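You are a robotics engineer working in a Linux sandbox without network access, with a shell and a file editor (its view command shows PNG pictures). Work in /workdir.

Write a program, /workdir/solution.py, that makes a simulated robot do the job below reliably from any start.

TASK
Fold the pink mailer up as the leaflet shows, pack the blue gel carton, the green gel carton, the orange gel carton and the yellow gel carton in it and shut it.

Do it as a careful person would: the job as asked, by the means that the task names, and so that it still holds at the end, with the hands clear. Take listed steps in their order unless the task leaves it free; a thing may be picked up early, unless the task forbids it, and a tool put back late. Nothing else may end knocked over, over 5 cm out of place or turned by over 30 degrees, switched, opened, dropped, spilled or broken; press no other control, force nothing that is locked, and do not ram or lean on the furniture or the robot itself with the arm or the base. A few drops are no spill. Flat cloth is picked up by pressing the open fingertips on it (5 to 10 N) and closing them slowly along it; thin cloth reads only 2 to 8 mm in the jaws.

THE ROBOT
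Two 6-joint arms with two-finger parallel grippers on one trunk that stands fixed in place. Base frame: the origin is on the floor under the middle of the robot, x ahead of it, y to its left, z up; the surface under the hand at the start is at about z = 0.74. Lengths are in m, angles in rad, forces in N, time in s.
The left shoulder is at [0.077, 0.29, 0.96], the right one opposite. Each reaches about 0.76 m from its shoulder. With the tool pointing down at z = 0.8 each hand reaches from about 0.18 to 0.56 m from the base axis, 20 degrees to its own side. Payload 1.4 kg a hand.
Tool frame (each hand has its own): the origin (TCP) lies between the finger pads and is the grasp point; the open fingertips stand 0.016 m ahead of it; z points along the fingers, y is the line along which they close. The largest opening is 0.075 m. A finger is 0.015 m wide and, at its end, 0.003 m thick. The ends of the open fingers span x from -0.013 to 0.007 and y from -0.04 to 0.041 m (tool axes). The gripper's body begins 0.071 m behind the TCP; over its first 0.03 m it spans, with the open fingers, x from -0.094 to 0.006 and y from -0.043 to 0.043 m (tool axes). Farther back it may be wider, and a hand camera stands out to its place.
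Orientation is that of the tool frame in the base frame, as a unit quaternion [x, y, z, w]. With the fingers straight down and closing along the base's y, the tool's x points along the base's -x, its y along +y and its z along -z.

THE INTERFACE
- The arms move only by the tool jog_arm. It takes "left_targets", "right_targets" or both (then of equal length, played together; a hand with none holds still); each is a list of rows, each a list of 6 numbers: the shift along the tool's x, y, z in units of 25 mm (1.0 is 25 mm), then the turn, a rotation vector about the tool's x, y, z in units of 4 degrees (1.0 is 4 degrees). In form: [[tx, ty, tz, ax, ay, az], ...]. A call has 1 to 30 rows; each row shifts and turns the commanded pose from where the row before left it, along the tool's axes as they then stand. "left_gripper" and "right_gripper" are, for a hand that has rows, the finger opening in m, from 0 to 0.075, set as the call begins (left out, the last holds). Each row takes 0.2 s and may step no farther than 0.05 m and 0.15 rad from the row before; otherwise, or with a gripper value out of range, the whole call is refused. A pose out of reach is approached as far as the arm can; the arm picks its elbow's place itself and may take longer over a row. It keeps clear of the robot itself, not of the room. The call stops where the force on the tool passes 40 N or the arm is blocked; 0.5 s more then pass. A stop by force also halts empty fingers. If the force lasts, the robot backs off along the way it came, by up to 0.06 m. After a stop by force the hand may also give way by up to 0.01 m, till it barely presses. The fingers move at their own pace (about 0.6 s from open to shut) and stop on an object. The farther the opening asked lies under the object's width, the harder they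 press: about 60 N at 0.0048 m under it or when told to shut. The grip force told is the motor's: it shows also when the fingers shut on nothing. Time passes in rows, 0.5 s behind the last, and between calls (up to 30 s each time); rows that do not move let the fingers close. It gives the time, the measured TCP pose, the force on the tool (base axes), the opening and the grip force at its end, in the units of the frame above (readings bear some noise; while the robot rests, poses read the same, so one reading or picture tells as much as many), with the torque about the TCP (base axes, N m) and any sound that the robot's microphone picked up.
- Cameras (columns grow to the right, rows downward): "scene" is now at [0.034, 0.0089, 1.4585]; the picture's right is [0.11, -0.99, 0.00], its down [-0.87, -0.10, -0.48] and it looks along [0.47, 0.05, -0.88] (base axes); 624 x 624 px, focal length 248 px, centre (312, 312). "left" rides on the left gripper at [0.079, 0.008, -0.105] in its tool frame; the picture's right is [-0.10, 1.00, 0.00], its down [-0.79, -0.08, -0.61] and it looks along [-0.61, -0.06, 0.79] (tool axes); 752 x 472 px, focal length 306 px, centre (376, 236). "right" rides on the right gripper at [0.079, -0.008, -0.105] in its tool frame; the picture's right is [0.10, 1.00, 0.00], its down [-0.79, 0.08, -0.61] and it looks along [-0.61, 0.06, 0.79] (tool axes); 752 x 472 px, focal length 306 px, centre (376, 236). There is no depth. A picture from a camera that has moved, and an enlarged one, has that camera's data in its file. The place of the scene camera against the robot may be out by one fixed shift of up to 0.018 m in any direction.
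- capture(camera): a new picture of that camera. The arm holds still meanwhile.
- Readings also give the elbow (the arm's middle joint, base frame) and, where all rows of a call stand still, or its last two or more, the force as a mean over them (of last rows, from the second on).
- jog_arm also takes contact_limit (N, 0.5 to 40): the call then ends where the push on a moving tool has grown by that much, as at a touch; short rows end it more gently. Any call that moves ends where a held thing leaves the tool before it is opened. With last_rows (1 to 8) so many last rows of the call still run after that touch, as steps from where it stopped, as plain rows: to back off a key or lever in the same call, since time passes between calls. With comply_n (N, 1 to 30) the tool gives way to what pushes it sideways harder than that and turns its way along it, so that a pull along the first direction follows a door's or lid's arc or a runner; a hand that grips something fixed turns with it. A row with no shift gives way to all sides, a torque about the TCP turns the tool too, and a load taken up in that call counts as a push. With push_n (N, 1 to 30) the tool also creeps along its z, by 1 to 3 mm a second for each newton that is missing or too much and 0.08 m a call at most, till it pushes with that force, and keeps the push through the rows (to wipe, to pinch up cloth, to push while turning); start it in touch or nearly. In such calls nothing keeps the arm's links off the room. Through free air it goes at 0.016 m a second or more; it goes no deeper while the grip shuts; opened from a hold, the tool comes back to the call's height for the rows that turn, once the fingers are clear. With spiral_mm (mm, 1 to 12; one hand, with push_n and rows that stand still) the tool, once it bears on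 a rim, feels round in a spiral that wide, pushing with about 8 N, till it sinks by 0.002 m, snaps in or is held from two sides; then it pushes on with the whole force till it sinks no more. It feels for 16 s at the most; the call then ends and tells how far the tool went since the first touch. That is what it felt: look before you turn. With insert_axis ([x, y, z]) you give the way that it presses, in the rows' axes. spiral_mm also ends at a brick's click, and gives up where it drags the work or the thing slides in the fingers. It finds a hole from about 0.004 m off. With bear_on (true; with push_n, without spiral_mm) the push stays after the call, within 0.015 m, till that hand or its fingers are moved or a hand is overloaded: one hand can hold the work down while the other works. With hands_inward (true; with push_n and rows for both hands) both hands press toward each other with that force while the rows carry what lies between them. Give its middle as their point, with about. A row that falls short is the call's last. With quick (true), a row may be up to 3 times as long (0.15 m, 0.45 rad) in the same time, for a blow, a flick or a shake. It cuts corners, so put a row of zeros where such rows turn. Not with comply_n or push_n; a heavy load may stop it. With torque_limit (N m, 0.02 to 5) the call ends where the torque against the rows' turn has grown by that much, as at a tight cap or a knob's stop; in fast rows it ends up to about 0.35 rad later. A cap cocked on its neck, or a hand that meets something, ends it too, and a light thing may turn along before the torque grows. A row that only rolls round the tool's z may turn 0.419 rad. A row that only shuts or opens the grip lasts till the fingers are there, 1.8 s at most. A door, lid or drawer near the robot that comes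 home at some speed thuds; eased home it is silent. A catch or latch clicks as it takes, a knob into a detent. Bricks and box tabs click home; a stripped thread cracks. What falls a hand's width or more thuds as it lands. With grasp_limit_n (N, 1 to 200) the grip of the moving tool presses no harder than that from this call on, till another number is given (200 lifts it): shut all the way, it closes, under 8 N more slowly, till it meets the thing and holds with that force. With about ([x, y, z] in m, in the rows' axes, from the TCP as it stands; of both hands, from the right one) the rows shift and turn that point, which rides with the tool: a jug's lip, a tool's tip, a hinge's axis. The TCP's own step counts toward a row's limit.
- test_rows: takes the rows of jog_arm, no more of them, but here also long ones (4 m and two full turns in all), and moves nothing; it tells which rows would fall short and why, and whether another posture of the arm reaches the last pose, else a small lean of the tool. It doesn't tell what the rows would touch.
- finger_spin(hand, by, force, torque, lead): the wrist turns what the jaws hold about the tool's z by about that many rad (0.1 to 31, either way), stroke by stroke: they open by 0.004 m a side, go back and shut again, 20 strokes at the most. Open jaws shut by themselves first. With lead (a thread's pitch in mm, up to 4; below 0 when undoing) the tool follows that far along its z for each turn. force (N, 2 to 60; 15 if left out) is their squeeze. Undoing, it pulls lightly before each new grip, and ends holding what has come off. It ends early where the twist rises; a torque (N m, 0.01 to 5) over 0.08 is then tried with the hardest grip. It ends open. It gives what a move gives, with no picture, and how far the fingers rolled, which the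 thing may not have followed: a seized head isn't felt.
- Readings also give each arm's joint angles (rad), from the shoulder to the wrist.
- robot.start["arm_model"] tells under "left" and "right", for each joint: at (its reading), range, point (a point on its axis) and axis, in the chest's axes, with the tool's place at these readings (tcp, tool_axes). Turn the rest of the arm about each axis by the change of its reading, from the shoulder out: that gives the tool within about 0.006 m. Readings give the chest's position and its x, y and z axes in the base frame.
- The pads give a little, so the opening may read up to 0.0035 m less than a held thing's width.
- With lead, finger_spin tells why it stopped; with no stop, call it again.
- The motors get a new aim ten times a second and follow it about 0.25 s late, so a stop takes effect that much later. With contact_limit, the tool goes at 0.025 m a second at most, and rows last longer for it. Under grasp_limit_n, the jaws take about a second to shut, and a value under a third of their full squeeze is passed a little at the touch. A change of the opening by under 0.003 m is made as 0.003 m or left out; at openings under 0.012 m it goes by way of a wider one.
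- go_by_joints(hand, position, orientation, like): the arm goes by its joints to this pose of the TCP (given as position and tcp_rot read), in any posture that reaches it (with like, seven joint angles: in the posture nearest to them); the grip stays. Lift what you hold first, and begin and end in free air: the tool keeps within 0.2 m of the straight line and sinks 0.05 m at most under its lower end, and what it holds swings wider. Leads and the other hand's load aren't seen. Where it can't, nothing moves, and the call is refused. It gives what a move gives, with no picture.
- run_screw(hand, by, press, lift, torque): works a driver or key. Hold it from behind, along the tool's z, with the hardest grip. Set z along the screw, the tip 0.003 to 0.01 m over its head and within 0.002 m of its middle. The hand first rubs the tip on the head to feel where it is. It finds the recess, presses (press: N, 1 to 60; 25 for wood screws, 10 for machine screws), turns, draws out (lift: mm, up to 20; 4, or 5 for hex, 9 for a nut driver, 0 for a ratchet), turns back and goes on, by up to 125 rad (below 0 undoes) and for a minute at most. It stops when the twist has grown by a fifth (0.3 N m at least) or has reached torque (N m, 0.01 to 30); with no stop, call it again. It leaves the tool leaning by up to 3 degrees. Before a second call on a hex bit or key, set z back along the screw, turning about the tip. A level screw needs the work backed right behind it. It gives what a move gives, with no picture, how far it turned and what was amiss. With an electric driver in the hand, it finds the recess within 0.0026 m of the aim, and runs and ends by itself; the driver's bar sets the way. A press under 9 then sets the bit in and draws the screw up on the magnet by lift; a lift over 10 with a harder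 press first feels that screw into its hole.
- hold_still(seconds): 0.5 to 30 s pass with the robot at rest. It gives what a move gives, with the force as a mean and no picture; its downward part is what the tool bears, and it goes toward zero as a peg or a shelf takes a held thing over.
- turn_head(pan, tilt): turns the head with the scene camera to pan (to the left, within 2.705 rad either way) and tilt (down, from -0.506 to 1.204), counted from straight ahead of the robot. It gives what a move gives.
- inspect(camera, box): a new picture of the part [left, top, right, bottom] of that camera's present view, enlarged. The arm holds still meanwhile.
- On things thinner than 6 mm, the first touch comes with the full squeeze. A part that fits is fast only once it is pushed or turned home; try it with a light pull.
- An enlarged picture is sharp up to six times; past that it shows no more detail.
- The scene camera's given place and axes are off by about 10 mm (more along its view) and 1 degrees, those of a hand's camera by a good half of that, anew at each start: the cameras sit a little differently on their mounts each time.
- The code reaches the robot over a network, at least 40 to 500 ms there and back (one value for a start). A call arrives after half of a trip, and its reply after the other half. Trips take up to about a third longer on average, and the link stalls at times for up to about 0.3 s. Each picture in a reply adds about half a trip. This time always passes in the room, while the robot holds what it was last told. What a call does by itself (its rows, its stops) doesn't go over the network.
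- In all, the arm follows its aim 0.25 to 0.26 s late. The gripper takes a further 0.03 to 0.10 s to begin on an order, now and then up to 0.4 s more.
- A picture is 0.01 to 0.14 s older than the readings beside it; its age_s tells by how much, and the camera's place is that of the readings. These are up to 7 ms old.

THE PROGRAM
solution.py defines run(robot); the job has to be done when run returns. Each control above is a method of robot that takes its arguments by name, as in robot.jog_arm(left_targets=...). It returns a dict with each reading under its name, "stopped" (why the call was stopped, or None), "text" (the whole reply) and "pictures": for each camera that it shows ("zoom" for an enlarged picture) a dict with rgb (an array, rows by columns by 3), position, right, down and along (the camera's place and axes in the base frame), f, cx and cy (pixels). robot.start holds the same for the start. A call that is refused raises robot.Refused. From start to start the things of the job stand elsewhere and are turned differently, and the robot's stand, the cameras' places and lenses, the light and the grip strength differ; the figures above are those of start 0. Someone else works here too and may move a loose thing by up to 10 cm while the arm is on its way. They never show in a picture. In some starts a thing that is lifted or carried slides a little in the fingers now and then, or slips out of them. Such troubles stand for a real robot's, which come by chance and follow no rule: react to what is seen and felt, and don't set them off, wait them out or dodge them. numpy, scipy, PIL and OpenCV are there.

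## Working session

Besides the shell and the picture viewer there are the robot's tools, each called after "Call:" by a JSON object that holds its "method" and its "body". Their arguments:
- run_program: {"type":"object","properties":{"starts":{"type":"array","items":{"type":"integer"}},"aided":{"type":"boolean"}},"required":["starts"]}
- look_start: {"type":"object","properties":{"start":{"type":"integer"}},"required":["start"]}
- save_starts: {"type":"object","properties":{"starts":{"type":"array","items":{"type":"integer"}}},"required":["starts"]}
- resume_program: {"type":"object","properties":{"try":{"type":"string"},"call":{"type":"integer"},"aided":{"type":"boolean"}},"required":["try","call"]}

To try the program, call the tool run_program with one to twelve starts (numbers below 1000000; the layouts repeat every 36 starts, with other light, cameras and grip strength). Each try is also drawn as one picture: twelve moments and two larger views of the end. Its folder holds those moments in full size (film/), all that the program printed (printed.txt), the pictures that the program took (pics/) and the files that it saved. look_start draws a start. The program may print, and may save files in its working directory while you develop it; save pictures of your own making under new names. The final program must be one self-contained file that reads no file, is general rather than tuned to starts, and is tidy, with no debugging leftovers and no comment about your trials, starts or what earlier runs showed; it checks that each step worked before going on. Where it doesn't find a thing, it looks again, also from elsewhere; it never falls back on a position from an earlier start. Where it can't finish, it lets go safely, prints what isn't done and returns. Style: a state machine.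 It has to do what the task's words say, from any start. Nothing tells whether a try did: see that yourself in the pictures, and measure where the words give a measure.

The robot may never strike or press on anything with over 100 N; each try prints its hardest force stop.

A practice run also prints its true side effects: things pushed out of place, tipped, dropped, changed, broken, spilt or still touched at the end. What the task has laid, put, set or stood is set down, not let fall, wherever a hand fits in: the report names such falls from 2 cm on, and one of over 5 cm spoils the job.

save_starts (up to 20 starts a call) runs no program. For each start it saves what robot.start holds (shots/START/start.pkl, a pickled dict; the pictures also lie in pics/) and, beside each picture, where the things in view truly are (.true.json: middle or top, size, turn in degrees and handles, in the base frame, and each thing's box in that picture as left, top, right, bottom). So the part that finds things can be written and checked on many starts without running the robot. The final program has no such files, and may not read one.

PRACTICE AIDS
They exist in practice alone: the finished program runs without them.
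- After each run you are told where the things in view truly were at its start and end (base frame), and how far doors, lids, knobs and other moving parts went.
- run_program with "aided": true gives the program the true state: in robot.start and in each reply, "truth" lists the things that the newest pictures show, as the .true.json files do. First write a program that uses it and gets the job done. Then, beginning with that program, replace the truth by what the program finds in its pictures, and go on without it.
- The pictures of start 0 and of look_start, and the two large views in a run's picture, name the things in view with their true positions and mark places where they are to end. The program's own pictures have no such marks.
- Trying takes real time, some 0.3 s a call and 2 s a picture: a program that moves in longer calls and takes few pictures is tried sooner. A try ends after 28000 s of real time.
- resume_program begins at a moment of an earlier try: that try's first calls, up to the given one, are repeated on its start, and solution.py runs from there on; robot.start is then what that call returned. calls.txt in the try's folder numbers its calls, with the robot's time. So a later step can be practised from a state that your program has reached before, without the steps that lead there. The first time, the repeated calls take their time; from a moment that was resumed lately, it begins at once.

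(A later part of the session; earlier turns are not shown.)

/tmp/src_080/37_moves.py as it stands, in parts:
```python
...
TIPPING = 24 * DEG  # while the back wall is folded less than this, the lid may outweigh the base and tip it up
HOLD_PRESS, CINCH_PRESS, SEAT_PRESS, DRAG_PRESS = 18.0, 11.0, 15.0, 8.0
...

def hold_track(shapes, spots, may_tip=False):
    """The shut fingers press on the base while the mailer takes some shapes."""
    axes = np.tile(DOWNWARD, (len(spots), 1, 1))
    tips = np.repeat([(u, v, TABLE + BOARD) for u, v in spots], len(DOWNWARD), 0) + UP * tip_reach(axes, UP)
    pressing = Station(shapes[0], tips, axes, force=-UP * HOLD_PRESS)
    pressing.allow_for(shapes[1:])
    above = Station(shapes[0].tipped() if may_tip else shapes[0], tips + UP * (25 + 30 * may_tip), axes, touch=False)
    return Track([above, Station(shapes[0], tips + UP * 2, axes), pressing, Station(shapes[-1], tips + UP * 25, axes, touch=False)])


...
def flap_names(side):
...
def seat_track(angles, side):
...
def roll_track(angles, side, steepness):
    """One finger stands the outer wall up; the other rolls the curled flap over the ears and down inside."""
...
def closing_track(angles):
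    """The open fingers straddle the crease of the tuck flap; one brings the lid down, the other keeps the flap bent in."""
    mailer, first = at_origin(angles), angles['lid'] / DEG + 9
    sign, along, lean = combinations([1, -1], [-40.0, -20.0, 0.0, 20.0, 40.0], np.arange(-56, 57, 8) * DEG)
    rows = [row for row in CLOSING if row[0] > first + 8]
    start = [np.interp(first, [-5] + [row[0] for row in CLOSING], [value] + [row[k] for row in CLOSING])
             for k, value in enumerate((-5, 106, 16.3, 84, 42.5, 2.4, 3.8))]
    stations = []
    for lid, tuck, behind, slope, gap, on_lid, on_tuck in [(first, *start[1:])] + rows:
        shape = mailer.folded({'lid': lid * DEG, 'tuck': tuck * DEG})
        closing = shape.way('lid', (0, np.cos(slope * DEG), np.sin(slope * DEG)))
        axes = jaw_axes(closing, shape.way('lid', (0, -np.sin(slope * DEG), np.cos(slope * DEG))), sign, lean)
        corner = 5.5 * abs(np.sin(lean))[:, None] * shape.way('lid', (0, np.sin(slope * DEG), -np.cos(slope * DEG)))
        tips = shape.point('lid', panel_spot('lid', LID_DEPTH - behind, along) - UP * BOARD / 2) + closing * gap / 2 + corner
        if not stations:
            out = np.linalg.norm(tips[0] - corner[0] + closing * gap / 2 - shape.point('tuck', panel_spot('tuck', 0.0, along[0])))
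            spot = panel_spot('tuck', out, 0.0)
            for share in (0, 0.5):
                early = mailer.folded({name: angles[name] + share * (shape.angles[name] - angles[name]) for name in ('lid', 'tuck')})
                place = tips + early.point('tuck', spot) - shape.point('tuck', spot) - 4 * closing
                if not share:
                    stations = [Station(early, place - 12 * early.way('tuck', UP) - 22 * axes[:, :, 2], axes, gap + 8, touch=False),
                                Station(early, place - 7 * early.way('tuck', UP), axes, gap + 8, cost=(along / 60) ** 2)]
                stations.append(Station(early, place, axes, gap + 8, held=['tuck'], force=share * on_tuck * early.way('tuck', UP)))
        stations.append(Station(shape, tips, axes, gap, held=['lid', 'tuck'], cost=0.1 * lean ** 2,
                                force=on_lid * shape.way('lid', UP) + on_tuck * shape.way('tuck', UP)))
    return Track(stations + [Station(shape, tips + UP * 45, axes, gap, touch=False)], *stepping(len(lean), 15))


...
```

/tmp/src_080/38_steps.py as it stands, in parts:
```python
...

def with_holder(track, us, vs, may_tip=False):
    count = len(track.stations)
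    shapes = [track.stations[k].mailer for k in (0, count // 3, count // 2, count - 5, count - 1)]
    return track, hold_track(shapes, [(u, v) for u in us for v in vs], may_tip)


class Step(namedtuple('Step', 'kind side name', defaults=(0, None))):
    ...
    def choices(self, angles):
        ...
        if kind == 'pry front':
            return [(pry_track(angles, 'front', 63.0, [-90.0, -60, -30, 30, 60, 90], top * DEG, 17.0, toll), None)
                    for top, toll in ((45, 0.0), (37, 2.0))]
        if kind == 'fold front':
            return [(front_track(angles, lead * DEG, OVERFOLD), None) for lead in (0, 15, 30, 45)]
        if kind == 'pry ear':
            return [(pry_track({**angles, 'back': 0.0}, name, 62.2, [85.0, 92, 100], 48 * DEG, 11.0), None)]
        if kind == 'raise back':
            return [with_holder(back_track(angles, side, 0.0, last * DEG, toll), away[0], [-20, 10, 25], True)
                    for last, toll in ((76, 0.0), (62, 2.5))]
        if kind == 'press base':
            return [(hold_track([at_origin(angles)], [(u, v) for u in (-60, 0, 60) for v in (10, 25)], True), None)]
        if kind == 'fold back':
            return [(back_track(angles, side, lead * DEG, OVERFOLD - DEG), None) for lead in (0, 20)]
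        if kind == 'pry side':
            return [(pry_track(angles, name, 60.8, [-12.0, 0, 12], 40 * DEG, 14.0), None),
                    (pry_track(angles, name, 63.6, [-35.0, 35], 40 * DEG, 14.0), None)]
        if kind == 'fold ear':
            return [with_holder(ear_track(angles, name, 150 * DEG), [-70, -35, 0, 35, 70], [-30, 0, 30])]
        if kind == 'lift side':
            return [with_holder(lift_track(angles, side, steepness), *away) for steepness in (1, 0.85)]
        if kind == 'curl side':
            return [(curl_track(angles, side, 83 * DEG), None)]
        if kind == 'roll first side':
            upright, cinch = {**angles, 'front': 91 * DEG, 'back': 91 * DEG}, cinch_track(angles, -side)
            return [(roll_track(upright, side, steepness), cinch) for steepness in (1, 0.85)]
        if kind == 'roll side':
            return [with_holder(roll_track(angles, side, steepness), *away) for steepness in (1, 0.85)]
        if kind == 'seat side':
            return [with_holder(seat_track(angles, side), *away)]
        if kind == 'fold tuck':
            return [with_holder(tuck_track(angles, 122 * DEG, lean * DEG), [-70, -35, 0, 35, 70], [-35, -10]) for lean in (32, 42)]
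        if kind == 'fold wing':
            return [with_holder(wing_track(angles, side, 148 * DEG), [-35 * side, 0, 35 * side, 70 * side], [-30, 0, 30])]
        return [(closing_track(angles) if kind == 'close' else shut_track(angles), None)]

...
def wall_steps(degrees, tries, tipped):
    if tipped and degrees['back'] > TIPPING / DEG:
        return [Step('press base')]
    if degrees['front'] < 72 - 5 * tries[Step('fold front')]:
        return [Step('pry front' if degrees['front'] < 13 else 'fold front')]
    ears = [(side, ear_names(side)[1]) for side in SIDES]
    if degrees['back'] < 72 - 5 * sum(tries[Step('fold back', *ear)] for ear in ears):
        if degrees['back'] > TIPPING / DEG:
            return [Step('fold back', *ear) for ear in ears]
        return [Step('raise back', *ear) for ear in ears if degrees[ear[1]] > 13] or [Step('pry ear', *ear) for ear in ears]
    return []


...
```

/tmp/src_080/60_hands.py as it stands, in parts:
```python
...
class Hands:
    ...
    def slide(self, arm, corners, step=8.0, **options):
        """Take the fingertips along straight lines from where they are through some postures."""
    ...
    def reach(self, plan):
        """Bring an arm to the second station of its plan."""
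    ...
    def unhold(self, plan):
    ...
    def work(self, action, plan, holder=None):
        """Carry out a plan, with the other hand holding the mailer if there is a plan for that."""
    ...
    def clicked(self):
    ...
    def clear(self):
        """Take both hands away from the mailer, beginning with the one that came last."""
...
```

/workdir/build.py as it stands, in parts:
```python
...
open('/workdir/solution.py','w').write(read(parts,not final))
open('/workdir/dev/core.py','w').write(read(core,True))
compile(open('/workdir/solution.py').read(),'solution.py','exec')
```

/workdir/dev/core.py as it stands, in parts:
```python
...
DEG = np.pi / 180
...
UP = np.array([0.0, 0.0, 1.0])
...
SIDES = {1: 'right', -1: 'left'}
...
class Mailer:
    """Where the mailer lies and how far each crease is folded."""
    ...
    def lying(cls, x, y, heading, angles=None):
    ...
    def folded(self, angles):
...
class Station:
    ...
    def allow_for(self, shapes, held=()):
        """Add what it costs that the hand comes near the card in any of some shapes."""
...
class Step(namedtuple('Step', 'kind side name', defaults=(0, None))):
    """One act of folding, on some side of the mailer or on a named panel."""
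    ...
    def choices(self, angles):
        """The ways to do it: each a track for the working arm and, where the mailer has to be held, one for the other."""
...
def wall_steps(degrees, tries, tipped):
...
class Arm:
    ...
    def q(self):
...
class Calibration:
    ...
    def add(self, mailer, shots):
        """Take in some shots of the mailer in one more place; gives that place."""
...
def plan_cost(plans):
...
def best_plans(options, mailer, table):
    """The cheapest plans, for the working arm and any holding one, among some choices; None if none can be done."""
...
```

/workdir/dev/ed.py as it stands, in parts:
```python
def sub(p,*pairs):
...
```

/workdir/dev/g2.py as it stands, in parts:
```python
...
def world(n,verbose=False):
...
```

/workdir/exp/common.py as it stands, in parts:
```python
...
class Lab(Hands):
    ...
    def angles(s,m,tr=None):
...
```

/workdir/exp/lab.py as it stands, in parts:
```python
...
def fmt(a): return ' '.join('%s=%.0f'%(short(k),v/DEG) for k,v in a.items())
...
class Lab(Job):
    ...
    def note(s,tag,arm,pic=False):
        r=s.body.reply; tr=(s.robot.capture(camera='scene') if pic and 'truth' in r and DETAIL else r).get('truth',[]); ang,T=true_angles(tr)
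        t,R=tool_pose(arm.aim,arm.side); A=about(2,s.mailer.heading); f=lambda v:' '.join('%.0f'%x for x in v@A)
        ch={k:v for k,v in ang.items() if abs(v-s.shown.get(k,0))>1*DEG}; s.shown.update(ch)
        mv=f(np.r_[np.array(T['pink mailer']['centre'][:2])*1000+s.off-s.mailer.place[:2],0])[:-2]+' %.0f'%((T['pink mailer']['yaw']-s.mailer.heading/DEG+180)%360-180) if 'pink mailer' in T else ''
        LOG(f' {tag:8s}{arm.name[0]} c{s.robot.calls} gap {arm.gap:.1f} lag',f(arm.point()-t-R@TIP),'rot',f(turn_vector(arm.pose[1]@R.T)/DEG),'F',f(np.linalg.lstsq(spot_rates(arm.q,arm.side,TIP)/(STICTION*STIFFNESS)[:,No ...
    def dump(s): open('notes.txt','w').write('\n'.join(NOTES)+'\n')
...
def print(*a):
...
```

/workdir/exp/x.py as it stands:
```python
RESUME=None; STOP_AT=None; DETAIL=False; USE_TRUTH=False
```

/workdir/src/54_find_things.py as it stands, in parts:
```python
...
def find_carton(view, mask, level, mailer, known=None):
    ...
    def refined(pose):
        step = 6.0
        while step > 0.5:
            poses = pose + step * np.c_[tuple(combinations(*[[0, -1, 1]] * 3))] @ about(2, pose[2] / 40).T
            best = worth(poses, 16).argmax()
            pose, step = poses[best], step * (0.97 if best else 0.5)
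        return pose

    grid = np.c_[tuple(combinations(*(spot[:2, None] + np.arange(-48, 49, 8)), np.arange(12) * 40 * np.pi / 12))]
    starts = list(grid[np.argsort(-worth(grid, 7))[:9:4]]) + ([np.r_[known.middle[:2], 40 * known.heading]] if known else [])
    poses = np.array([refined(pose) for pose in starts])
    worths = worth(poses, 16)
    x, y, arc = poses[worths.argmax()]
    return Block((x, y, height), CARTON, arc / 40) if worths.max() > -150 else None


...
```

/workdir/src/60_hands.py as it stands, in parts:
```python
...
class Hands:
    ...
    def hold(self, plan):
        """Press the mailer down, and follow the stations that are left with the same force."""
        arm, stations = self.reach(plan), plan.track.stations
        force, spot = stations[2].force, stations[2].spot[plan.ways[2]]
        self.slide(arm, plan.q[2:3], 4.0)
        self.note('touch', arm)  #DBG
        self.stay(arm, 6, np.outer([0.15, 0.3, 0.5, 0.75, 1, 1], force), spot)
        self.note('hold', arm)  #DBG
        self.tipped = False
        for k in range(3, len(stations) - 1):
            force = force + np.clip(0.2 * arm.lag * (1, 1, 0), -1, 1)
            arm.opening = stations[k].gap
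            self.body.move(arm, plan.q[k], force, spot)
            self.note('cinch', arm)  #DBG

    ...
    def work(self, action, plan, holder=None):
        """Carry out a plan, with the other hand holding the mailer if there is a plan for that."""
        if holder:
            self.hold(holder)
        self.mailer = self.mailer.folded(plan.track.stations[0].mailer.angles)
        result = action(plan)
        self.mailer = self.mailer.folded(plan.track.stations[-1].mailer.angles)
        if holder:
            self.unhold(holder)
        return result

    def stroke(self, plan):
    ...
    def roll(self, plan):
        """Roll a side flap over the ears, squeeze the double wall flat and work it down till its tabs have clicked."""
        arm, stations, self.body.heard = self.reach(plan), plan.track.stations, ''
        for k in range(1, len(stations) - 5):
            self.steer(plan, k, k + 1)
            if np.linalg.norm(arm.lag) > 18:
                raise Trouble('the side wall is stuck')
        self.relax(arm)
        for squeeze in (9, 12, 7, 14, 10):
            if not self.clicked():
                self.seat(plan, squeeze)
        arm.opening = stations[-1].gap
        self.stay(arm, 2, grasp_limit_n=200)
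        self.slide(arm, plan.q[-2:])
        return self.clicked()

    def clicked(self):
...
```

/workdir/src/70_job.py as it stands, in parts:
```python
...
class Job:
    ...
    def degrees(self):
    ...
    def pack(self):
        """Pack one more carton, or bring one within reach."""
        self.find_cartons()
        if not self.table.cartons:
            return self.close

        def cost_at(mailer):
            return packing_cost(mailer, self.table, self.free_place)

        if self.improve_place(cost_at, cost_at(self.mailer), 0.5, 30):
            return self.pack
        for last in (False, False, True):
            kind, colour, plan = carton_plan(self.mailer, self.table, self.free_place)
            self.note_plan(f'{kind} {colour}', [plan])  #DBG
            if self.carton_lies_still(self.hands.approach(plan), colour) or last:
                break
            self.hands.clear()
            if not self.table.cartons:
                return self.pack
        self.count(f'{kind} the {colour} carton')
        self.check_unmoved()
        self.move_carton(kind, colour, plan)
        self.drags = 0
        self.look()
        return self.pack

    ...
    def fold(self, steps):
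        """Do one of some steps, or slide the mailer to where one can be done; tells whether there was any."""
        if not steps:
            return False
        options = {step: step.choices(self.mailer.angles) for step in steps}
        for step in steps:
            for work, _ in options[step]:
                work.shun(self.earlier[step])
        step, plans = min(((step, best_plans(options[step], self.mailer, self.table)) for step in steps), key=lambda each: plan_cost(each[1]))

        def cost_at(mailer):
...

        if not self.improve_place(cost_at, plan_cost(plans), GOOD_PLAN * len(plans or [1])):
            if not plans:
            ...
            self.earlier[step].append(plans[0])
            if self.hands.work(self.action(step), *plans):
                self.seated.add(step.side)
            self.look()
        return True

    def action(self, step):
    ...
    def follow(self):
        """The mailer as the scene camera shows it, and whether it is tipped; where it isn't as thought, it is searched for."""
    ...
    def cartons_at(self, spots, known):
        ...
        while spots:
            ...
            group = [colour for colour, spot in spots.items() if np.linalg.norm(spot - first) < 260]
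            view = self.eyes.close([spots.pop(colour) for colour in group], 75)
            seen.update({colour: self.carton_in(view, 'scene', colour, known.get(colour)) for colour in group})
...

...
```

View /tmp/a.png

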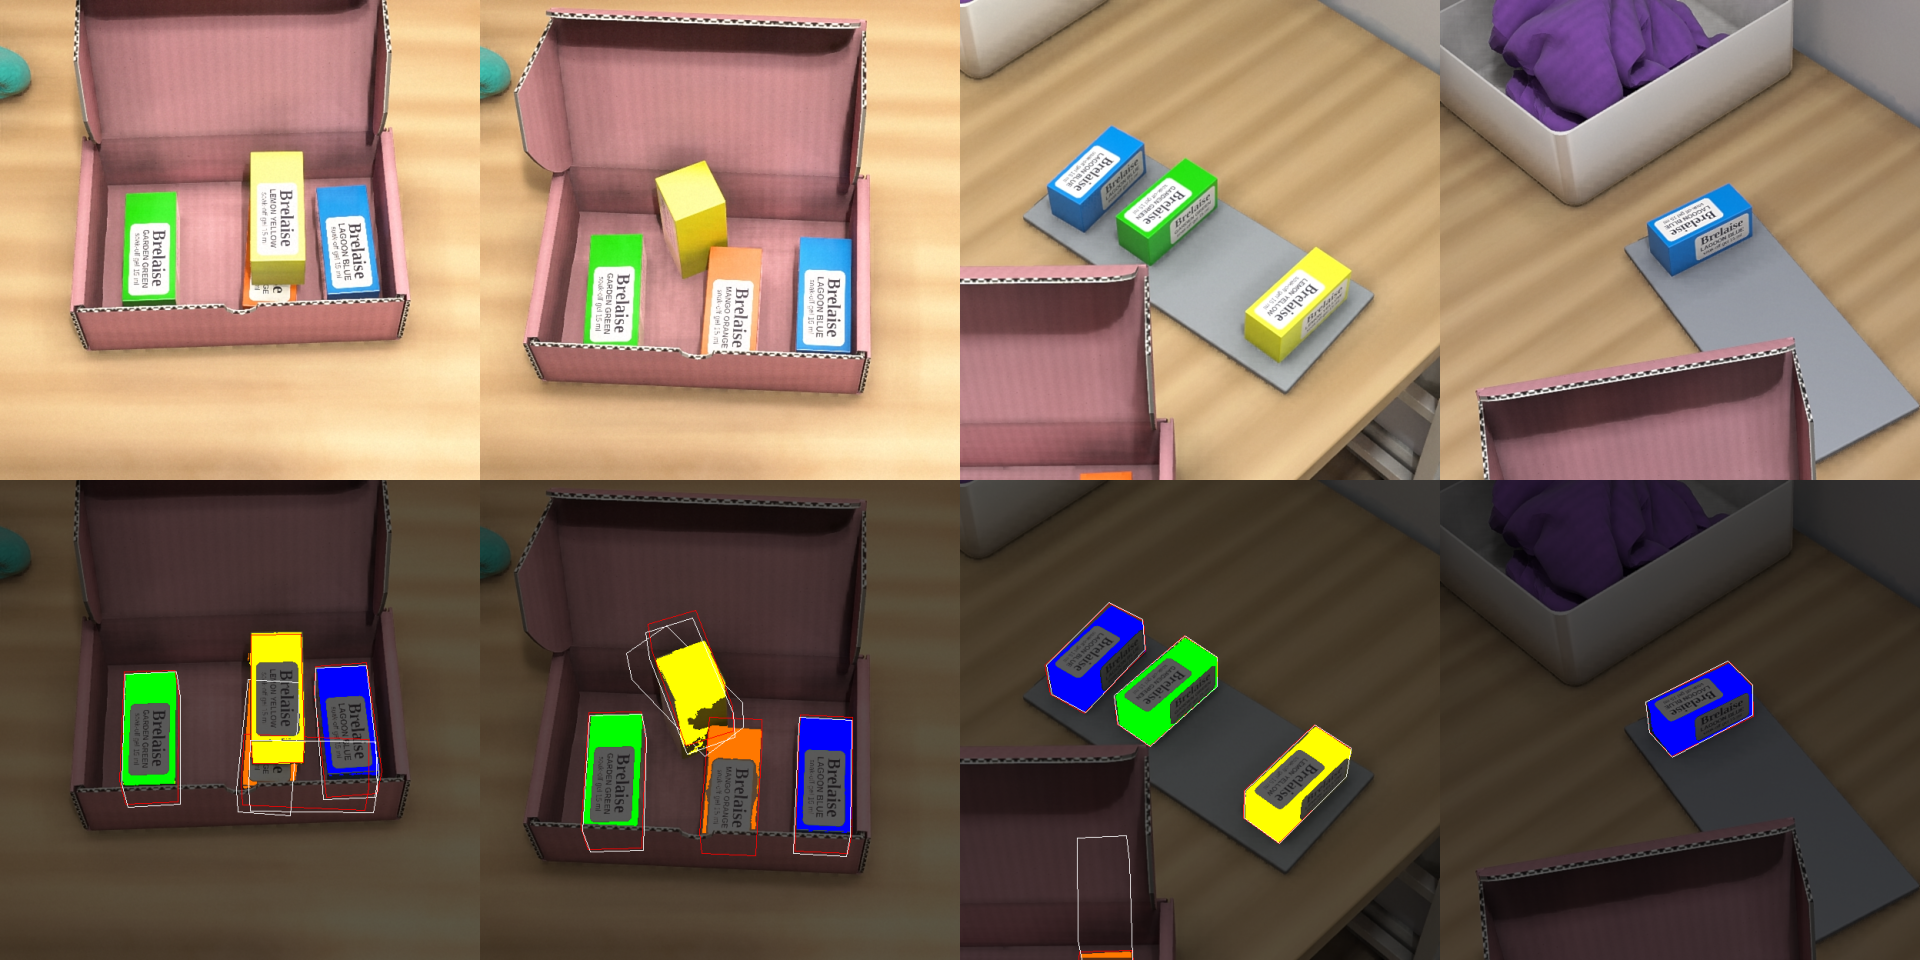

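```bash
cd /workdir && grep -n "def back_track" -A34 src/37_moves.py | cut -d- -f2- && sed -n 1,30p src/37_moves.py && sed -n 80,102p src/53_follow.py && grep -h -A1 "raise back" runs/080_start*/notes.txt runs/079_start*/notes.txt | grep "^##" | cut -c1-150
```

```text
224:def back_track(angles, side, lead, last, toll=0.0):
    """The fingers pinch a back ear that stands off the table, and straighten it while they fold the back wall."""
    mailer, ear, bends = at_origin(angles), f'{SIDES[side]} back ear', np.arange(-20, 71, 10) * DEG
    edges = [(side * u, v) for u, v in ((142, 125), (151, 120), (159, 116), (167, 108), (167, 96))]
    slants = np.r_[32:60:4, 60:101:8] * DEG
    pinch, lead_in, bend = pinch_ways(ear, edges, (0, -1, 0), -side * slants, bends)
    shapes = [mailer.folded({'back': angle, ear: 0.0}) for angle in fold_angles(angles['back'] + lead, last)]
    costs = [np.where(bend > 4 * max(90 * DEG - shape.angles['back'], 0) + DEG, np.inf, 0.3 * bend ** 2)
             for shape in shapes]
    below = 9 + 30 * np.sin(max(angles[ear], 0)) * (angles['back'] > TIPPING)
    stations = lead_in(mailer, shapes[0], 4 * shortfall(-abs(bend - angles[ear]), -12 * DEG, -42 * DEG) + toll, below)
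    stations += wall_stations(shapes, 'back', pinch, ['back', ear], costs)
    return Track(stations, *stepping(len(bend), len(bends), 2), bend=bend)


def flap_names(side):
    return [f'{SIDES[side]} {part}' for part in ('outer', 'top', 'inner')]


def flap_ways(side):
    """Upright tools that close across a side flap, their places along it and their costs."""
    sign, lean, along = combinations([1, -1], np.arange(-40, 41, 8) * DEG, [-30.0, -20.0, -10.0, 0.0, 10.0])
    return jaw_axes(np.array([side, 0.0, 0.0]), -UP, sign, lean), along, lean ** 2


def under(mailer, name, out, along, axes):
    """Where a fingertip is when it touches the outside of a panel."""
    normal = mailer.way(name, UP)
    return mailer.point(name, panel_spot(name, out, along)) - normal * (BOARD / 2 + tip_reach(axes, normal))


def flap_shape(mailer, side, degrees):
    return mailer.folded(dict(zip(flap_names(side), np.array(degrees) * DEG)))


# ---------------------------------------------------------------- the tracks of the single folds

OVERFOLD, STANDING = 140 * DEG, 60 * DEG
TIPPING = 24 * DEG  # while the back wall is folded less than this, the lid may outweigh the base and tip it up
HOLD_PRESS, CINCH_PRESS, SEAT_PRESS, DRAG_PRESS = 18.0, 11.0, 15.0, 8.0
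DOWNWARD = GRID[(GRID[:, 2, 2] < -0.45) & (np.arange(len(GRID)) % 2 == 0)]
FINGER_BACK = np.array([-30.0, 0.0, -16.0])
CREASE = 1.3
PRY_BACK, PINCH_DEPTH = 4.0, 18.0


def kept(angle):
    """The angle that a crease springs back to from a fold."""
    return 0.64 * (angle - 10 * DEG)


def combinations(*choices):
    return [column.ravel() for column in np.meshgrid(*choices, indexing='ij')]


def tip_reach(axes, normal):
    """How far a fingertip stands out from its middle in some direction."""
    x, y, z = np.moveaxis(normal @ axes, -1, 0)
    return (5.0 * abs(x) + 1.5 * abs(y) + 1.5 * (1 + z))[..., None]


def on_outside(mailer, name, flat, axes):
    """Where the shut fingertips are when they lie at a point behind a panel and the fingers touch its face or edge.

    Also gives how far the tips then stand off the panel.
            pair = [k for k in self.free if JOINTS[k] == parent] + [child]
            if len(pair) == 2 and self.doubt(pair) > 0.3:
                self.search(pair, 1.7)
                self.refine(pair, 4, (5, 3))
        for k in self.free:
            if self.doubt([k]) > 0.25:
                self.search([k])
        self.refine(self.free, 3, (4, 3, 2))
        return self


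def read_mailer(view, pose, before, expected, fixed):
    """The mailer that a view shows near some pose, with its base set flat; whether it is tipped; and how much of it is missing."""
    starts = [(0, expected, False), (0, before, False)]
    if min(before['back'], expected['back']) < STANDING and max(before['back'], expected['back']) > 0:
        starts += [(0, {**expected, 'back': share * TIPPING}, True) for share in (0.8, 0.4)]
    starts += [(shift, expected, False) for shift in np.pad(22 * COMPASS[::5], ((0, 0), (0, 1)))]
    best = None
    for shift, angles, tipped in starts:
        if best is None or best.doubt() > 0.1:
            guess = Guess(view, before, expected, fixed, tipped).improve(pose + shift, angles)
            best = max(best or guess, guess, key=lambda guess: guess.score(guess.x))
    return Mailer.lying(*best.x[:3], angles_of(best.x[3:] * (abs(best.x[3:]) > 2 * DEG))), best.tipped, best.doubt()
## c356 raise back (left back ear) LR 0.4 -> B=29 LBE=19 | (373,108,29) moved 2 d0.08
## c385 raise back (right back ear) RL 0.2 -> B=37 RBE=20 | (362,81,-11) moved 0 d0.05
## c216 raise back (left back ear) LR 0.3 -> B=37 LBE=20 | (381,111,14) moved 2 d0.01
## c270 raise back (right back ear) RL 0.4 -> B=30 lid=-3 RBE=31 Li=3 | (343,200,12) moved 2 d0.05
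## c301 raise back (left back ear) LR 0.5 -> B=0 LBE=10 | (363,113,20) moved 1 d0.00
## c355 raise back (left back ear) LR 0.5 -> B=26 LBE=32 | (360,107,22) moved 7 d0.01 TIPPED pos [-7. -3.]
## c276 raise back (left back ear) LR 0.4 -> B=35 LBE=14 | (370,221,49) moved 1 d0.03
## c276 raise back (left back ear) LR 0.2 -> B=39 LBE=26 | (324,81,20) moved 0 d0.02
## c237 raise back (left back ear) LR 0.4 -> B=29 LBE=18 | (381,192,31) moved 0 d0.06
```

```bash
cd /workdir && sed -n 95,192p src/40_motion.py; grep -B7 -A3 "STOP" runs/080_start*/notes.txt | cut -c1-190 | head -60
```

```text
            arm.command, arm.aim = arm.reading, arm.q

    def other(self, arm):
        return self.arms[arm is self.left]

    def take(self, reply):
        self.reply = reply
        self.heard += reply.get('heard') or ''
        for arm in self.arms:
            arm.read(reply)
            self.log.append((arm.name, arm.command, arm.reading, reply['t'], reply.get('stopped')))  #DBG

    def anchor(self, arm, reading):
        """Give the arm an absolute command, so that the rows start from a known pose."""
        tcp, axes = tool_pose(reading, arm.side)
        self.take(self.robot.go_by_joints(hand=arm.name, position=(tcp / 1000).tolist(),
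                                          orientation=Rotation.from_matrix(axes).as_quat().tolist()))
        arm.command, arm.aim, arm.lean = reading, arm.true(reading), np.zeros(6)

    def move(self, arm, path, force=None, spot=TIP, **options):
        self.send({arm: arm.commands(np.atleast_2d(path), force, spot)}, **options)

    def wait(self, seconds):
        self.take(self.robot.hold_still(seconds=seconds))

    def settle(self, arm, tolerance=0.7):
        """Nudge a free arm until its readings are where it is meant to be."""
        for _ in range(4):
            error = arm.aim - arm.q
            if np.linalg.norm(error * JOINT_REACH) < 1.5 * tolerance:
                break
            wrong = abs(error * JOINT_REACH) > tolerance / 2
            lean = np.where(wrong, np.sign(error), arm.lean)
            step = wrong * error + 0.85 * STICTION * (lean - arm.lean)
            arm.lean = lean
            self.send({arm: np.array([arm.command + step] * 2)})

    def send(self, commands, **options):
        """Play joint commands (one a row) for one or both arms."""
        count = max(map(len, commands.values()))
        commands = {arm: rows[np.minimum(np.arange(count), len(rows) - 1)] for arm, rows in commands.items()}
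        sizes = np.max([np.linalg.norm(np.reshape(arm.rows_to(rows), (-1, 2, 3)), axis=2).max(1)
                        for arm, rows in commands.items()], axis=0)
        clock = np.r_[0, np.cumsum(np.floor(sizes / 1.8) + 1)]
        ticks = np.arange(1, clock[-1] + 1)
        commands = {arm: np.stack([np.interp(ticks, clock, column) for column in np.vstack([arm.command, rows]).T], 1)
                    for arm, rows in commands.items()}
        for first in range(0, len(ticks), 30):
            call, parts = dict(options), {arm: rows[first:first + 30] for arm, rows in commands.items()}
            for arm, part in parts.items():
                call[arm.name + '_targets'], call[arm.name + '_gripper'] = arm.rows_to(part), arm.opening / 1000
                arm.command = part[-1]
            self.take(self.robot.jog_arm(**call))
            stopped = self.reply['stopped']
            if stopped and 'left the tool' in stopped and all(arm.load is None for arm in commands):
                row = first + int(re.search(r'row (\d+)', stopped)[1]) - 1
                rest = {arm: commands[arm][row:] if arm in commands else arm.command[None] for arm in self.arms}
                for arm in self.arms:
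                    arm.command = arm.reading
                return self.send(rest, **options)
            if stopped or 'short by' in self.reply['text']:
                for arm in self.arms if stopped else commands:
                    arm.command, arm.aim = arm.reading, arm.q
                raise Trouble(f"the arm was stopped: {stopped or self.reply['text']}")


def timed(path, scene, side, gap):
    """Postures along a path, one for each row; the rows are the shorter, the nearer the arm is to something."""
    fine = np.vstack([path[0]] + [joint_line(a, b, 5.0) for a, b in zip(path, path[1:])])
    step = np.clip(0.5 * minimum_filter1d(scene.room(fine[1:], side, gap, 80.0), 15), 9.0, 40.0)
    places, axes = tool_pose(fine, side)
    turns = np.linalg.norm(turn_vector(np.swapaxes(axes[:-1], 1, 2) @ axes[1:]), axis=1)
    cost = np.maximum(np.linalg.norm(np.diff(places, axis=0), axis=1) / step, turns / np.minimum(0.11, step / 150))
    clock = np.r_[0, np.cumsum(cost + 1e-9)]
    ticks = np.linspace(0, clock[-1], int(clock[-1]) + 2)[1:]
    return np.stack([np.interp(ticks, clock, column) for column in fine.T], 1)


def straight(corners, side, step, turn_step=3 * DEG):
    """Postures, one for each row, that take the fingertips along straight lines through some postures.

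    Also gives for each how many corners lie behind it.
    """
    tcp, axes = tool_pose(np.asarray(corners), side)
    tips, turns = tcp + axes @ TIP, turn_vector(np.swapaxes(axes[:-1], 1, 2) @ axes[1:])
    rows = np.maximum(np.linalg.norm(np.diff(tips, axis=0), axis=1) / step, np.linalg.norm(turns, axis=1) / turn_step)
    clock = np.r_[0, np.cumsum(rows + 1e-6)]
    progress = np.interp(np.linspace(0, clock[-1], int(clock[-1]) + 2)[1:], clock, np.arange(len(tips)))
    k = np.minimum(progress.astype(int), len(turns) - 1)
    share = (progress - k)[:, None]
    axes = axes[k] @ turn(turns[k] * share)
    path = joints_for(tips[k] + share * (tips[k + 1] - tips[k]) - axes @ TIP, axes, side)
    return np.where(np.isnan(path), np.asarray(corners)[k + 1], path), progress


def between(values, progress):
    values = np.asarray(values, float)
    return np.stack([np.interp(progress, np.arange(len(values)), column) for column in values.T], -1)
runs/080_start36/notes.txt- at 6    r c714 gap 48.6 lag -2 -0 1 rot 0 0 0 F -2 0 -2 | RFE=90 Ro=90 Rt=44 | mv -0 -1 -0 
runs/080_start36/notes.txt- at 7    r c715 gap 48.6 lag 2 -1 -2 rot -1 -1 -0 F -3 1 -5 | Rt=61 Ri=25 | mv -0 -1 -0 
runs/080_start36/notes.txt- at 8    r c716 gap 48.6 lag 5 -2 -7 rot -1 -1 -0 F -1 0 -5 | Rt=81 Ri=32 | mv -0 -1 -0 
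runs/080_start36/notes.txt- at 9    r c717 gap 44.6 lag 2 -2 -1 rot -0 -0 0 F 0 -0 -3 | Rt=87 | mv -0 -1 -0 
runs/080_start36/notes.txt- at 10   r c718 gap 40.3 lag -1 -0 4 rot -0 0 -0 F -0 1 -3 | Rt=92 Ri=41 | mv -0 -1 -0 
runs/080_start36/notes.txt- at 11   r c719 gap 37.4 lag -2 2 6 rot 1 0 0 F -1 1 -3 | Rt=93 Ri=49 | mv -0 -1 -0 
runs/080_start36/notes.txt- at 12   r c720 gap 29.9 lag -2 5 0 rot 1 1 -0 F -1 1 -4 | Rt=96 Ri=61 LFE=96 LBE=98 | mv -1 -1 -0 
runs/080_start36/notes.txt:   STOP stopped in row 1 (right hand): the held thing left the tool; the commanded pose is now the measured one
runs/080_start36/notes.txt- at 13   r c724 gap 12.2 lag -5 3 3 rot 1 1 -0 F 1 -0 -2 | B=91 Rt=70 Ri=107 LFE=89 LBE=92 | mv -4 -1 -0 
runs/080_start36/notes.txt- squeezedr c733 gap 8.3 lag -3 2 1 rot 0 1 -0 F 1 1 -3 | Rt=68 Ri=112 | mv -3 -1 1  u102.08 h1.49
runs/080_start36/notes.txt- squeezedr c739 gap 8.6 lag -2 2 0 rot 0 0 0 F 1 0 -1 | LFE=87 LBE=90 | mv -2 -1 -0  u101.94 h1.40
--
runs/080_start36/notes.txt- cinch   l c852 gap 36.0 lag -2 -2 4 rot -1 -1 0 F 6 3 -12 |  | mv 0 -1 -0 
runs/080_start36/notes.txt- at 2    r c860 gap 23.0 lag 1 -0 -1 rot -0 -0 -0 F -3 2 -2 | Rt=52 LBE=92 | mv 0 -1 -0 
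runs/080_start36/notes.txt- at 3    r c861 gap 23.0 lag 1 -0 -0 rot -0 0 0 F -4 2 -3 | RFE=89 Ro=59 | mv 0 -1 -0 
runs/080_start36/notes.txt- at 4    r c862 gap 25.9 lag -1 -2 0 rot -0 0 0 F -4 1 -3 | Ro=74 | mv 0 -1 -0 
runs/080_start36/notes.txt- at 5    r c863 gap 26.3 lag 4 1 -2 rot -0 -0 -1 F -7 3 -5 | Ro=76 Ri=65 LFE=87 LBE=93 | mv 0 0 -0 
runs/080_start36/notes.txt- at 6    r c864 gap 29.5 lag 5 4 -1 rot 0 -1 -1 F -8 2 -6 | Ro=79 Ri=67 LFE=89 LBE=95 | mv -1 1 1 
runs/080_start36/notes.txt- at 7    r c865 gap 27.4 lag 4 4 -0 rot 0 -1 -1 F -8 2 -7 | Ro=82 Rt=48 Ri=79 | mv -1 2 1 
runs/080_start36/notes.txt:   STOP stopped in row 4 (right hand): the held thing left the tool; the commanded pose is now the measured one
runs/080_start36/notes.txt- at 8    r c867 gap 24.8 lag 1 5 1 rot 1 -0 -1 F -4 -2 -2 | Ro=85 Rt=43 Ri=92 LBE=92 | mv 0 3 1 
runs/080_start36/notes.txt:   STOP stopped in row 4 (right hand): the held thing left the tool; the commanded pose is now the measured one
runs/080_start36/notes.txt- at 9    r c869 gap 22.3 lag -5 -6 -1 rot -1 1 1 F -3 -1 -3 | B=85 RFE=90 Ro=90 Rt=60 Ri=86 LFE=90 LBE=94 | mv -2 -1 -1 
runs/080_start36/notes.txt- at 10   r c871 gap 30.6 lag -3 -8 -4 rot -1 0 1 F 1 -1 1 | Rt=68 | mv -2 -1 -1 
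runs/080_start36/notes.txt- at 11   r c872 gap 34.6 lag -2 -7 -2 rot -1 0 0 F 1 0 1 |  | mv -2 -1 -1 
--
runs/080_start36/notes.txt- at 5    l c1125 gap 47.5 lag 1 -1 0 rot 0 -0 -1 F 3 1 -1 | Lo=84 Lt=52 | mv -1 -1 0 
runs/080_start36/notes.txt- at 6    l c1126 gap 50.8 lag 0 -0 0 rot -0 -0 0 F 3 1 -2 | Lo=90 | mv -1 -1 0 
runs/080_start36/notes.txt- at 7    l c1127 gap 50.4 lag -2 0 -1 rot 0 1 0 F 2 0 -3 | Lt=64 Li=19 | mv -1 -1 0 
runs/080_start36/notes.txt- at 8    l c1128 gap 49.7 lag -3 -4 -4 rot -1 1 0 F 0 -0 -1 | Lo=87 Lt=83 Li=26 | mv -1 -1 0 
runs/080_start36/notes.txt- at 9    l c1129 gap 44.6 lag 0 -4 -3 rot -1 -0 -0 F 1 1 -5 | Lo=90 Lt=93 Li=28 | mv -1 -1 0 
runs/080_start36/notes.txt- at 10   l c1130 gap 41.4 lag -0 -2 1 rot -0 -0 0 F 1 1 -3 | Lt=98 Li=36 | mv -1 0 0 
runs/080_start36/notes.txt- at 11   l c1131 gap 36.4 lag 0 2 3 rot 1 0 0 F 1 1 -3 | Li=47 | mv -1 0 0 
runs/080_start36/notes.txt:   STOP stopped in row 2 (left hand): the held thing left the tool; the commanded pose is now the measured one
runs/080_start36/notes.txt- at 12   l c1133 gap 29.9 lag -0 4 2 rot 1 0 0 F 2 2 -8 | Li=58 | mv -2 0 0 
runs/080_start36/notes.txt:   STOP stopped in row 1 (left hand): the held thing left the tool; the commanded pose is now the measured one
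runs/080_start36/notes.txt- at 13   l c1137 gap 11.9 lag 0 -0 -3 rot -0 0 -0 F 1 0 -1 | LBE=90 Lt=69 Li=109 | mv -2 0 0 
runs/080_start36/notes.txt- squeezedl c1143 gap 8.3 lag -1 -1 0 rot -0 0 -0 F -0 0 1 | Li=111 | mv -2 0 0  u102.05 h1.38 u100.71 h0.23
runs/080_start36/notes.txt- squeezedl c1149 gap 8.3 lag -2 -1 -0 rot -0 0 -0 F -1 -1 4 |  | mv -2 0 0  u102.04 h1.37 u100.71 h0.23
--
runs/080_start38/notes.txt- at 7    l c913 gap 50.5 lag -1 -0 -2 rot -0 0 0 F 1 -1 -2 | Lt=67 Li=19 | mv 1 2 -2 
runs/080_start38/notes.txt- at 8    l c914 gap 47.8 lag -2 -5 -5 rot -1 1 0 F -1 -1 -0 | Lo=89 Lt=85 Li=26 | mv 1 2 -2 
runs/080_start38/notes.txt- at 9    l c915 gap 44.8 lag 0 -4 -1 rot -1 -0 0 F -1 -1 0 | Lo=90 Lt=92 | mv 1 2 -2 
runs/080_start38/notes.txt- at 10   l c916 gap 40.0 lag 0 -1 2 rot -0 -0 -0 F 0 0 -2 | Lt=99 Li=34 | mv 1 2 -2 
runs/080_start38/notes.txt- at 11   l c917 gap 37.3 lag 1 1 4 rot 0 -0 -0 F 0 1 -3 | Li=44 | mv 1 2 -2 
runs/080_start38/notes.txt- at 12   l c918 gap 30.2 lag -0 6 2 rot 1 -0 0 F 1 2 -5 | Li=56 | mv 1 2 -2 
runs/080_start38/notes.txt- at 13   l c921 gap 13.8 lag 2 6 6 rot 1 -1 0 F -0 3 -11 | Lt=70 Li=103 | mv 1 2 -2 
runs/080_start38/notes.txt:   STOP stopped in row 2 (right hand): the force on the tool passed its limit at 40 N (the readings are from after the stop); the commanded pose is now the measure
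runs/080_start38/notes.txt-!! Trouble in fold_sides: the arm was stopped: stopped in row 2 (right hand): the force on the tool passed its limit at 40 N (the readings are from after the stop)
runs/080_start38/notes.txt-## c942 roll side (left) LR 0.1 -> F=88 B=89 Lo=90 Lt=81 Li=99 | (397,56,-12) moved 3 d0.03
runs/080_start38/notes.txt-== seat side (left) LR 0.1 t1799
--
runs/080_start38/notes.txt-== pack orange L 0.0 t2357
runs/080_start38/notes.txt-   tip [25.7 -2.7 69.4] z [-0.1  4.7 -8.8] x [ 0.2 -8.8 -4.7]
runs/080_start38/notes.txt-   carton [399.4  32.6 760.8] hand [-0.3 -0.5] -0 true [ 0.2 -0.6] -2
runs/080_start38/notes.txt-   check 169 1
runs/080_start38/notes.txt- grip    l c1257 gap 35.4 lag 15 11 17 rot 3 -4 0 F -0 1 -6 | F=90 B=89 lid=-16 RFE=90 Rw=90 Lt=80 | mv 9 11 2 
runs/080_start38/notes.txt-   check 21 117
runs/080_start38/notes.txt-!! Trouble in pack: the mailer has been moved
runs/080_start38/notes.txt:   STOP stopped in row 4 (left hand): the force on the tool changed by as much as was asked; the commanded pose now lies on the row's line, as far along as the too
```

```bash
cd /workdir && python3 - <<'EOF'
import sys; sys.path.insert(0,'/workdir/dev')
from ed import *
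sub('src/54_find_things.py',"np.arange(-48, 49, 8)","np.arange(-56, 57, 8)")
sub('src/70_job.py',"for colour in group], 75)","for colour in group], 90)",
"""            if self.hands.work(self.action(step), *plans):
                self.seated.add(step.side)
""","""            self.hands.work(self.action(step), *plans)
""",
"GOOD_PLAN * len(plans or [1])):","GOOD_PLAN * len(plans or [1]) + 2 * self.hands.tipped):",
"""        self.hands.clear()
        self.hands.mailer, self.hands.tipped = self.follow()
""","""        self.hands.clear()
        for side in SIDES:
            if flap_names(side)[2] in self.changing and self.hands.clicked():
                self.seated.add(side)
                self.body.heard = ''
        self.hands.mailer, self.hands.tipped = self.follow()
""")
sub('src/60_hands.py',"arm, stations, self.body.heard = self.reach(plan), plan.track.stations, ''","arm, stations = self.reach(plan), plan.track.stations",
"""        self.slide(arm, plan.q[-2:])
        return self.clicked()
""","""        self.slide(arm, plan.q[-2:])
""",
"        result = action(plan)\n","        action(plan)\n","            self.unhold(holder)\n        return result\n","            self.unhold(holder)\n")
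sub('src/37_moves.py',"HOLD_PRESS, CINCH_PRESS, SEAT_PRESS, DRAG_PRESS = 18.0, 11.0, 15.0, 8.0","HOLD_PRESS, STEADY_PRESS, CINCH_PRESS, SEAT_PRESS, DRAG_PRESS = 18.0, 13.0, 11.0, 15.0, 8.0",
"def hold_track(shapes, spots, may_tip=False):","def hold_track(shapes, spots, may_tip=False, press=HOLD_PRESS):",
"force=-UP * HOLD_PRESS)","force=-UP * press)","pressing.allow_for(shapes[1:])","pressing.allow_for(shapes[1:] or shapes)")
sub('src/38_steps.py',"def with_holder(track, us, vs, may_tip=False):","def with_holder(track, us, vs, **options):",
"for u in us for v in vs], may_tip)","for u in us for v in vs], **options)",
"""[-20, 10, 25], True)
                    for last, toll in ((76, 0.0), (62, 2.5))]""","""[-20, 10, 25], may_tip=True)
                    for last, toll in ((76, 0.0), (69, 1.2), (63, 2.8), (82, 3.5)) if last > min(2.3 * angles['back'] / DEG + 7, 75)]""",
"for v in (10, 25)], True), None)]","for v in (10, 25)], may_tip=True), None)]",
"with_holder(roll_track(angles, side, steepness), *away)","with_holder(roll_track(angles, side, steepness), *away, press=STEADY_PRESS)",
"with_holder(seat_track(angles, side), *away)","with_holder(seat_track(angles, side), *away, press=STEADY_PRESS)",
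"    if tipped and degrees['back'] > TIPPING / DEG:\n","    if tipped and degrees['back'] > 32:\n",
"        if degrees['back'] > TIPPING / DEG:\n","        if degrees['back'] > TIPPING / DEG and not tipped:\n")
sub('src/38_steps.py',"((76, 0.0), (69, 1.2), (63, 2.8), (82, 3.5))","((76, 0.0), (69, 1.2), (63, 2.8))")
sub('exp/lab.py",' if 0 else 'exp/lab.py',"'|',fmt(ch),'| mv',mv,","'W',*[np.linalg.norm(r.get(n+'_wrist_force',0)).round().astype(int) for n in('left','right')],'|',fmt(ch),'| mv',mv,")
EOF
python3 build.py exp/lab.py exp/x.py; grep -n "raise back" -A3 src/38_steps.py | head; sed -n 1,60p src/53_follow.py; cat dev/s1.py | head -60
```

```text
27:        if kind == 'raise back':
28-            return [with_holder(back_track(angles, side, 0.0, last * DEG, toll), away[0], [-20, 10, 25], may_tip=True)
29-                    for last, toll in ((76, 0.0), (69, 1.2), (63, 2.8)) if last > min(2.3 * angles['back'] / DEG + 7, 75)]
30-        if kind == 'press base':
--
62:                   'raise back': {name: 22, 'back': 37}, 'press base': {}, 'fold back': {name: 4, 'back': 80}, 'pry side': {name: 19},
63-                   'fold ear': {name: 89}, 'lift side': {outer: 51, inner: 19}, 'curl side': {outer: 45, top: 47, inner: 15},
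64-                   'roll first side': seated, 'roll side': seated, 'seat side': seated,
65-                   'fold tuck': {'tuck': 66, 'lid': -16},
--
# ---------------------------------------------------------------- following the folds in pictures
# The narrow top of a side wall is hard to see, so the angle of an inner wall stands for both of its creases here.

JOINTS = [name for name in NAMES[1:] if not name.endswith('top')]
JOINT_RANGES = {'front': (0, 104, 3), 'back': (0, 104, 1.2), 'lid': (-40, 104, 1.6), 'tuck': (-12, 112, 3.5), 'ear': (-18, 112, 3.5),
                'wing': (-18, 112, 3.5), 'outer': (0, 96, 2), 'inner': (0, 186, 3.5)}
MOST_GAIN, MOST_LOSS = np.array([1.0, 1.0, 0.5]), np.array([1.0, 0.8, 0.15])


def joints_of(angles):
    return np.array([angles[name] + name.endswith('inner') * angles[PANELS[name].parent] for name in JOINTS])


def angles_of(joints):
    angles = dict(zip(JOINTS, joints))
    for side in SIDES:
        _, top, inner = flap_names(side)
        angles[top] = np.interp(angles[inner], np.array([29, 60, 116, 180]) * DEG, [0, 45, 53, 81]) * DEG
        angles[inner] -= angles[top]
    return angles


class Guess:
    """What a picture may show: the mailer's pose and joints, with its base flat on the table or tipped up by the lid."""

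    def __init__(self, view, before, expected, fixed, tipped):
        self.view, self.before, self.expected, self.tipped = view, joints_of(before), joints_of(expected), tipped
        self.free = [k for k, name in enumerate(JOINTS) if name not in fixed]
        self.changing = [k for k in self.free if abs(self.before[k] - self.expected[k]) > DEG or tipped and JOINTS[k] == 'back']
        self.x = None

    def mailer(self, x):
        mailer = Mailer.lying(*x[:3], angles_of(x[3:]))
        return mailer.tipped() if self.tipped else mailer

    def evidence(self, x):
        """The panel of each mark, and how much it speaks for some numbers. Marks that crowd together share their say."""
        panels, _, pixels, normals, kinds = edge_marks(self.mailer(x), self.view, True, slice(None, None, 2))
        steps, strengths = edge_strengths(self.view, pixels, normals, kinds, 2)
        gains = (np.minimum(strengths, 2) * np.exp(-(steps / 4) ** 2)).max(1) - 1
        spacing = 10 * self.view.focal / np.linalg.norm(np.r_[x[:2], TABLE] - self.view.place)
        crowds = np.maximum(1 - cdist(pixels, pixels) / spacing, 0).sum(1)
        return panels, gains * np.where(gains > 0, MOST_GAIN[kinds] / crowds, MOST_LOSS[kinds])

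    def score(self, x):
        unlikely = np.minimum(((x[3:] - self.expected) / (7 * DEG)) ** 2, 1 + ((x[3:] - self.before) / (7 * DEG)) ** 2)
        return self.evidence(x)[1].sum() - np.minimum(unlikely, np.where(np.isin(range(len(JOINTS)), self.changing), 3, 7)).sum()

    def doubt(self, joints=None):
        """The share of the marks that lack their edge, on all panels or on those of some joints."""
        panels, gains = self.evidence(self.x)
        gains = gains if joints is None else gains[np.isin(panels, [NAMES.index(JOINTS[k]) for k in joints])]
        return (gains < -0.2).sum() / (len(gains) + 1) if len(gains) or joints is not None else 1.0

    def refine(self, joints, spread, reaches):
        """Fit the pose and some joints to the nearest edges, unless that makes things worse."""
        basis = np.eye(len(self.x))[[0, 1, 2] + [3 + k for k in joints]]
        spreads = [10, 10, 3 * DEG] + [spread * DEG * (1 if self.x[3 + k] or k in self.changing else 0.2) for k in joints]
        fitted = self.x + fit_edges(lambda x: (self.mailer(self.x + x @ basis), [self.view]), spreads, reaches, True)[0] @ basis
        if self.score(fitted) > self.score(self.x) - 4:
"offline: the whole folding sequence with nominal outcomes"
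from g2 import *
CACHE={}
def opts(st,A):
    k=(st,tuple(round(v/DEG) for v in A.values()))
    if k not in CACHE: CACHE[k]=st.choices(A)
    return CACHE[k]
AB={'pry front':'pF','fold front':'fF','pry ear':'pE','raise back':'rB','fold back':'fB','pry side':'pS','fold ear':'E','lift side':'L','curl side':'C','roll first side':'R1','roll side':'R2','fold tuck':'T','fold wing':'W','close':'CL'}
def sim(n,until=None):
    v,m,cs,tray,S=world(n); tries=Counter(); seated=set(); out='%d (%.0f,%.0f,%.0f)'%(n,*m.place[:2],m.heading/DEG+90); t0=time.time(); drags=0
    flat,raised=m.angles,{**m.angles,**Step('pry front').outcome()}; pry,fold=opts(Step('pry front'),flat),opts(Step('fold front'),raised)
    def cost_at(mailer):
        cost=plan_cost(best_plans(pry,mailer,S))
        return cost if cost>POOR_PLAN else max(cost,plan_cost(best_plans(fold,mailer.folded(raised),S)))
    for k in range(MOST_DRAGS):
        c0=cost_at(m)+(pose_distance(pose_of(m),HOME)>220 and not k)
        if c0<=GOOD_PLAN*(1+k/2): break
        r=Route(m,S,True); cell,c=r.find_place(cost_at)
        if not c<c0-.15: break
        try: dr=r.drag(cell)
        except Trouble: out+=' NOTOW to %s'%(POSES[cell]/(1,1,DEG)+(0,0,90)); break
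        m=dr[1]; out+=' ~(%.0f,%.0f,%.0f)'%(*m.place[:2],m.heading/DEG+90)
    while True:
        d={k:a/DEG for k,a in m.angles.items()}
        steps=wall_steps(d,tries,False) or side_steps(d,tries,seated) or lid_steps(d,tries)
        if not steps or steps[0].kind==until: break
        ps=[(st,best_plans(opts(st,m.angles),m,S)) for st in steps]; st,p=min(ps,key=lambda x:plan_cost(x[1]))
        if plan_cost(p)>GOOD_PLAN*len(p or [1]):
            r=Route(m,S,True); t=time.time(); cell,c=r.find_place(lambda mm:plan_cost(best_plans([o for st2 in steps[:2] for o in opts(st2,m.angles)],mm,S))); dt=time.time()-t
            if c<plan_cost(p)-0.15:
                try: dr=r.drag(cell); drags+=1
                except Trouble: dr=None
                if not dr or drags>12: out+=' NODRAG to %s'%(POSES[cell]/(1,1,DEG)+(0,0,90)); break
                m=dr[1]; out+=' >(%.0f,%.0f,%.0f)%s%s'%(*m.place[:2],m.heading/DEG+90,'',''); continue
            if not p: out+=' FAIL '+str(st); break
        out+=' %s%s'%(AB[st.kind],' rl'[st.side].strip())+('' if plan_cost(p)<.35*len(p) else '[%.1f]'%plan_cost(p))
        m=m.folded(st.outcome()); tries[st]+=1
        if st.kind=='fold back': m=m.folded({'front':80*DEG,'back':77*DEG,st.name:0.0}); tries[Step('fold front')]=3
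        if 'roll' in st.kind: seated.add(st.side)
    print(out,'cpu %.0f'%(time.time()-t0),flush=True); return m,S
if __name__=='__main__':
    for n in eval(sys.argv[1]): sim(n,*sys.argv[2:])
```

```bash
cd /workdir && tail -qn1 runs/080_start*/printed.txt; for r in runs/080_start{36,40,45,48}; do echo $r $(wc -l < $r/calls.txt) $(ls $r/pics/*.png | wc -l); done; free -m; du -sh runs; df -h . | tail -1; cd dev; export OMP_NUM_THREADS=1; cat > /tmp/u.py <<'EOF'
import sys; sys.path.insert(0,'/workdir/dev')
from g2 import *
v,m,cs,tray,S=world('/workdir/runs/080_start41/map2.pkl')
m=Mailer.lying(360,107,(22-90)*DEG,{**m.angles,'front':80*DEG,'back':26*DEG,'left back ear':32*DEG})
d={k:a/DEG for k,a in m.angles.items()}
for b in(20,26,31,36):
  mm=m.folded({'back':b*DEG}); d['back']=b
  for st in wall_steps(d,Counter(),True):
    o=st.choices(mm.angles); p=best_plans(o,mm,S); print(b,st,len(o),plan_cost(p))
A={**{k:90*DEG for k in m.angles},'left top':80*DEG,'left inner':100*DEG,'right top':80*DEG,'right inner':100*DEG,'lid':80*DEG}
mm=Mailer.lying(390,60,-90*DEG,A); p=best_plans(Step('shut').choices(A),mm,S); print(plan_cost(p),len(p[0].q))
EOF
python3 /tmp/u.py
```

```text
t 2628 cpu 109 mem 327
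t 16 cpu 1 mem 210
t 2999 cpu 189 mem 328
t 2646 cpu 185 mem 324
t 2831 cpu 141 mem 326
t 783 cpu 58 mem 316
t 2318 cpu 119 mem 326
t 2641 cpu 129 mem 314
t 18 cpu 1 mem 210
t 2448 cpu 160 mem 337
runs/080_start36 1511 182
runs/080_start40 1420 208
runs/080_start45 1211 172
runs/080_start48 1248 168
               total        used        free      shared  buff/cache   available
Mem:            3984         355        3286          13         585        3629
Swap:              0           0           0
3.5G	runs
/dev/vda        252G  5.2G   76G   7% /
20 raise back (left back ear) 3 0.14731147983793952
26 raise back (left back ear) 2 0.14742469683219095
31 raise back (left back ear) 1 0.14287665975675334
36 press base (middle) 1 0.0
0.0 11
```

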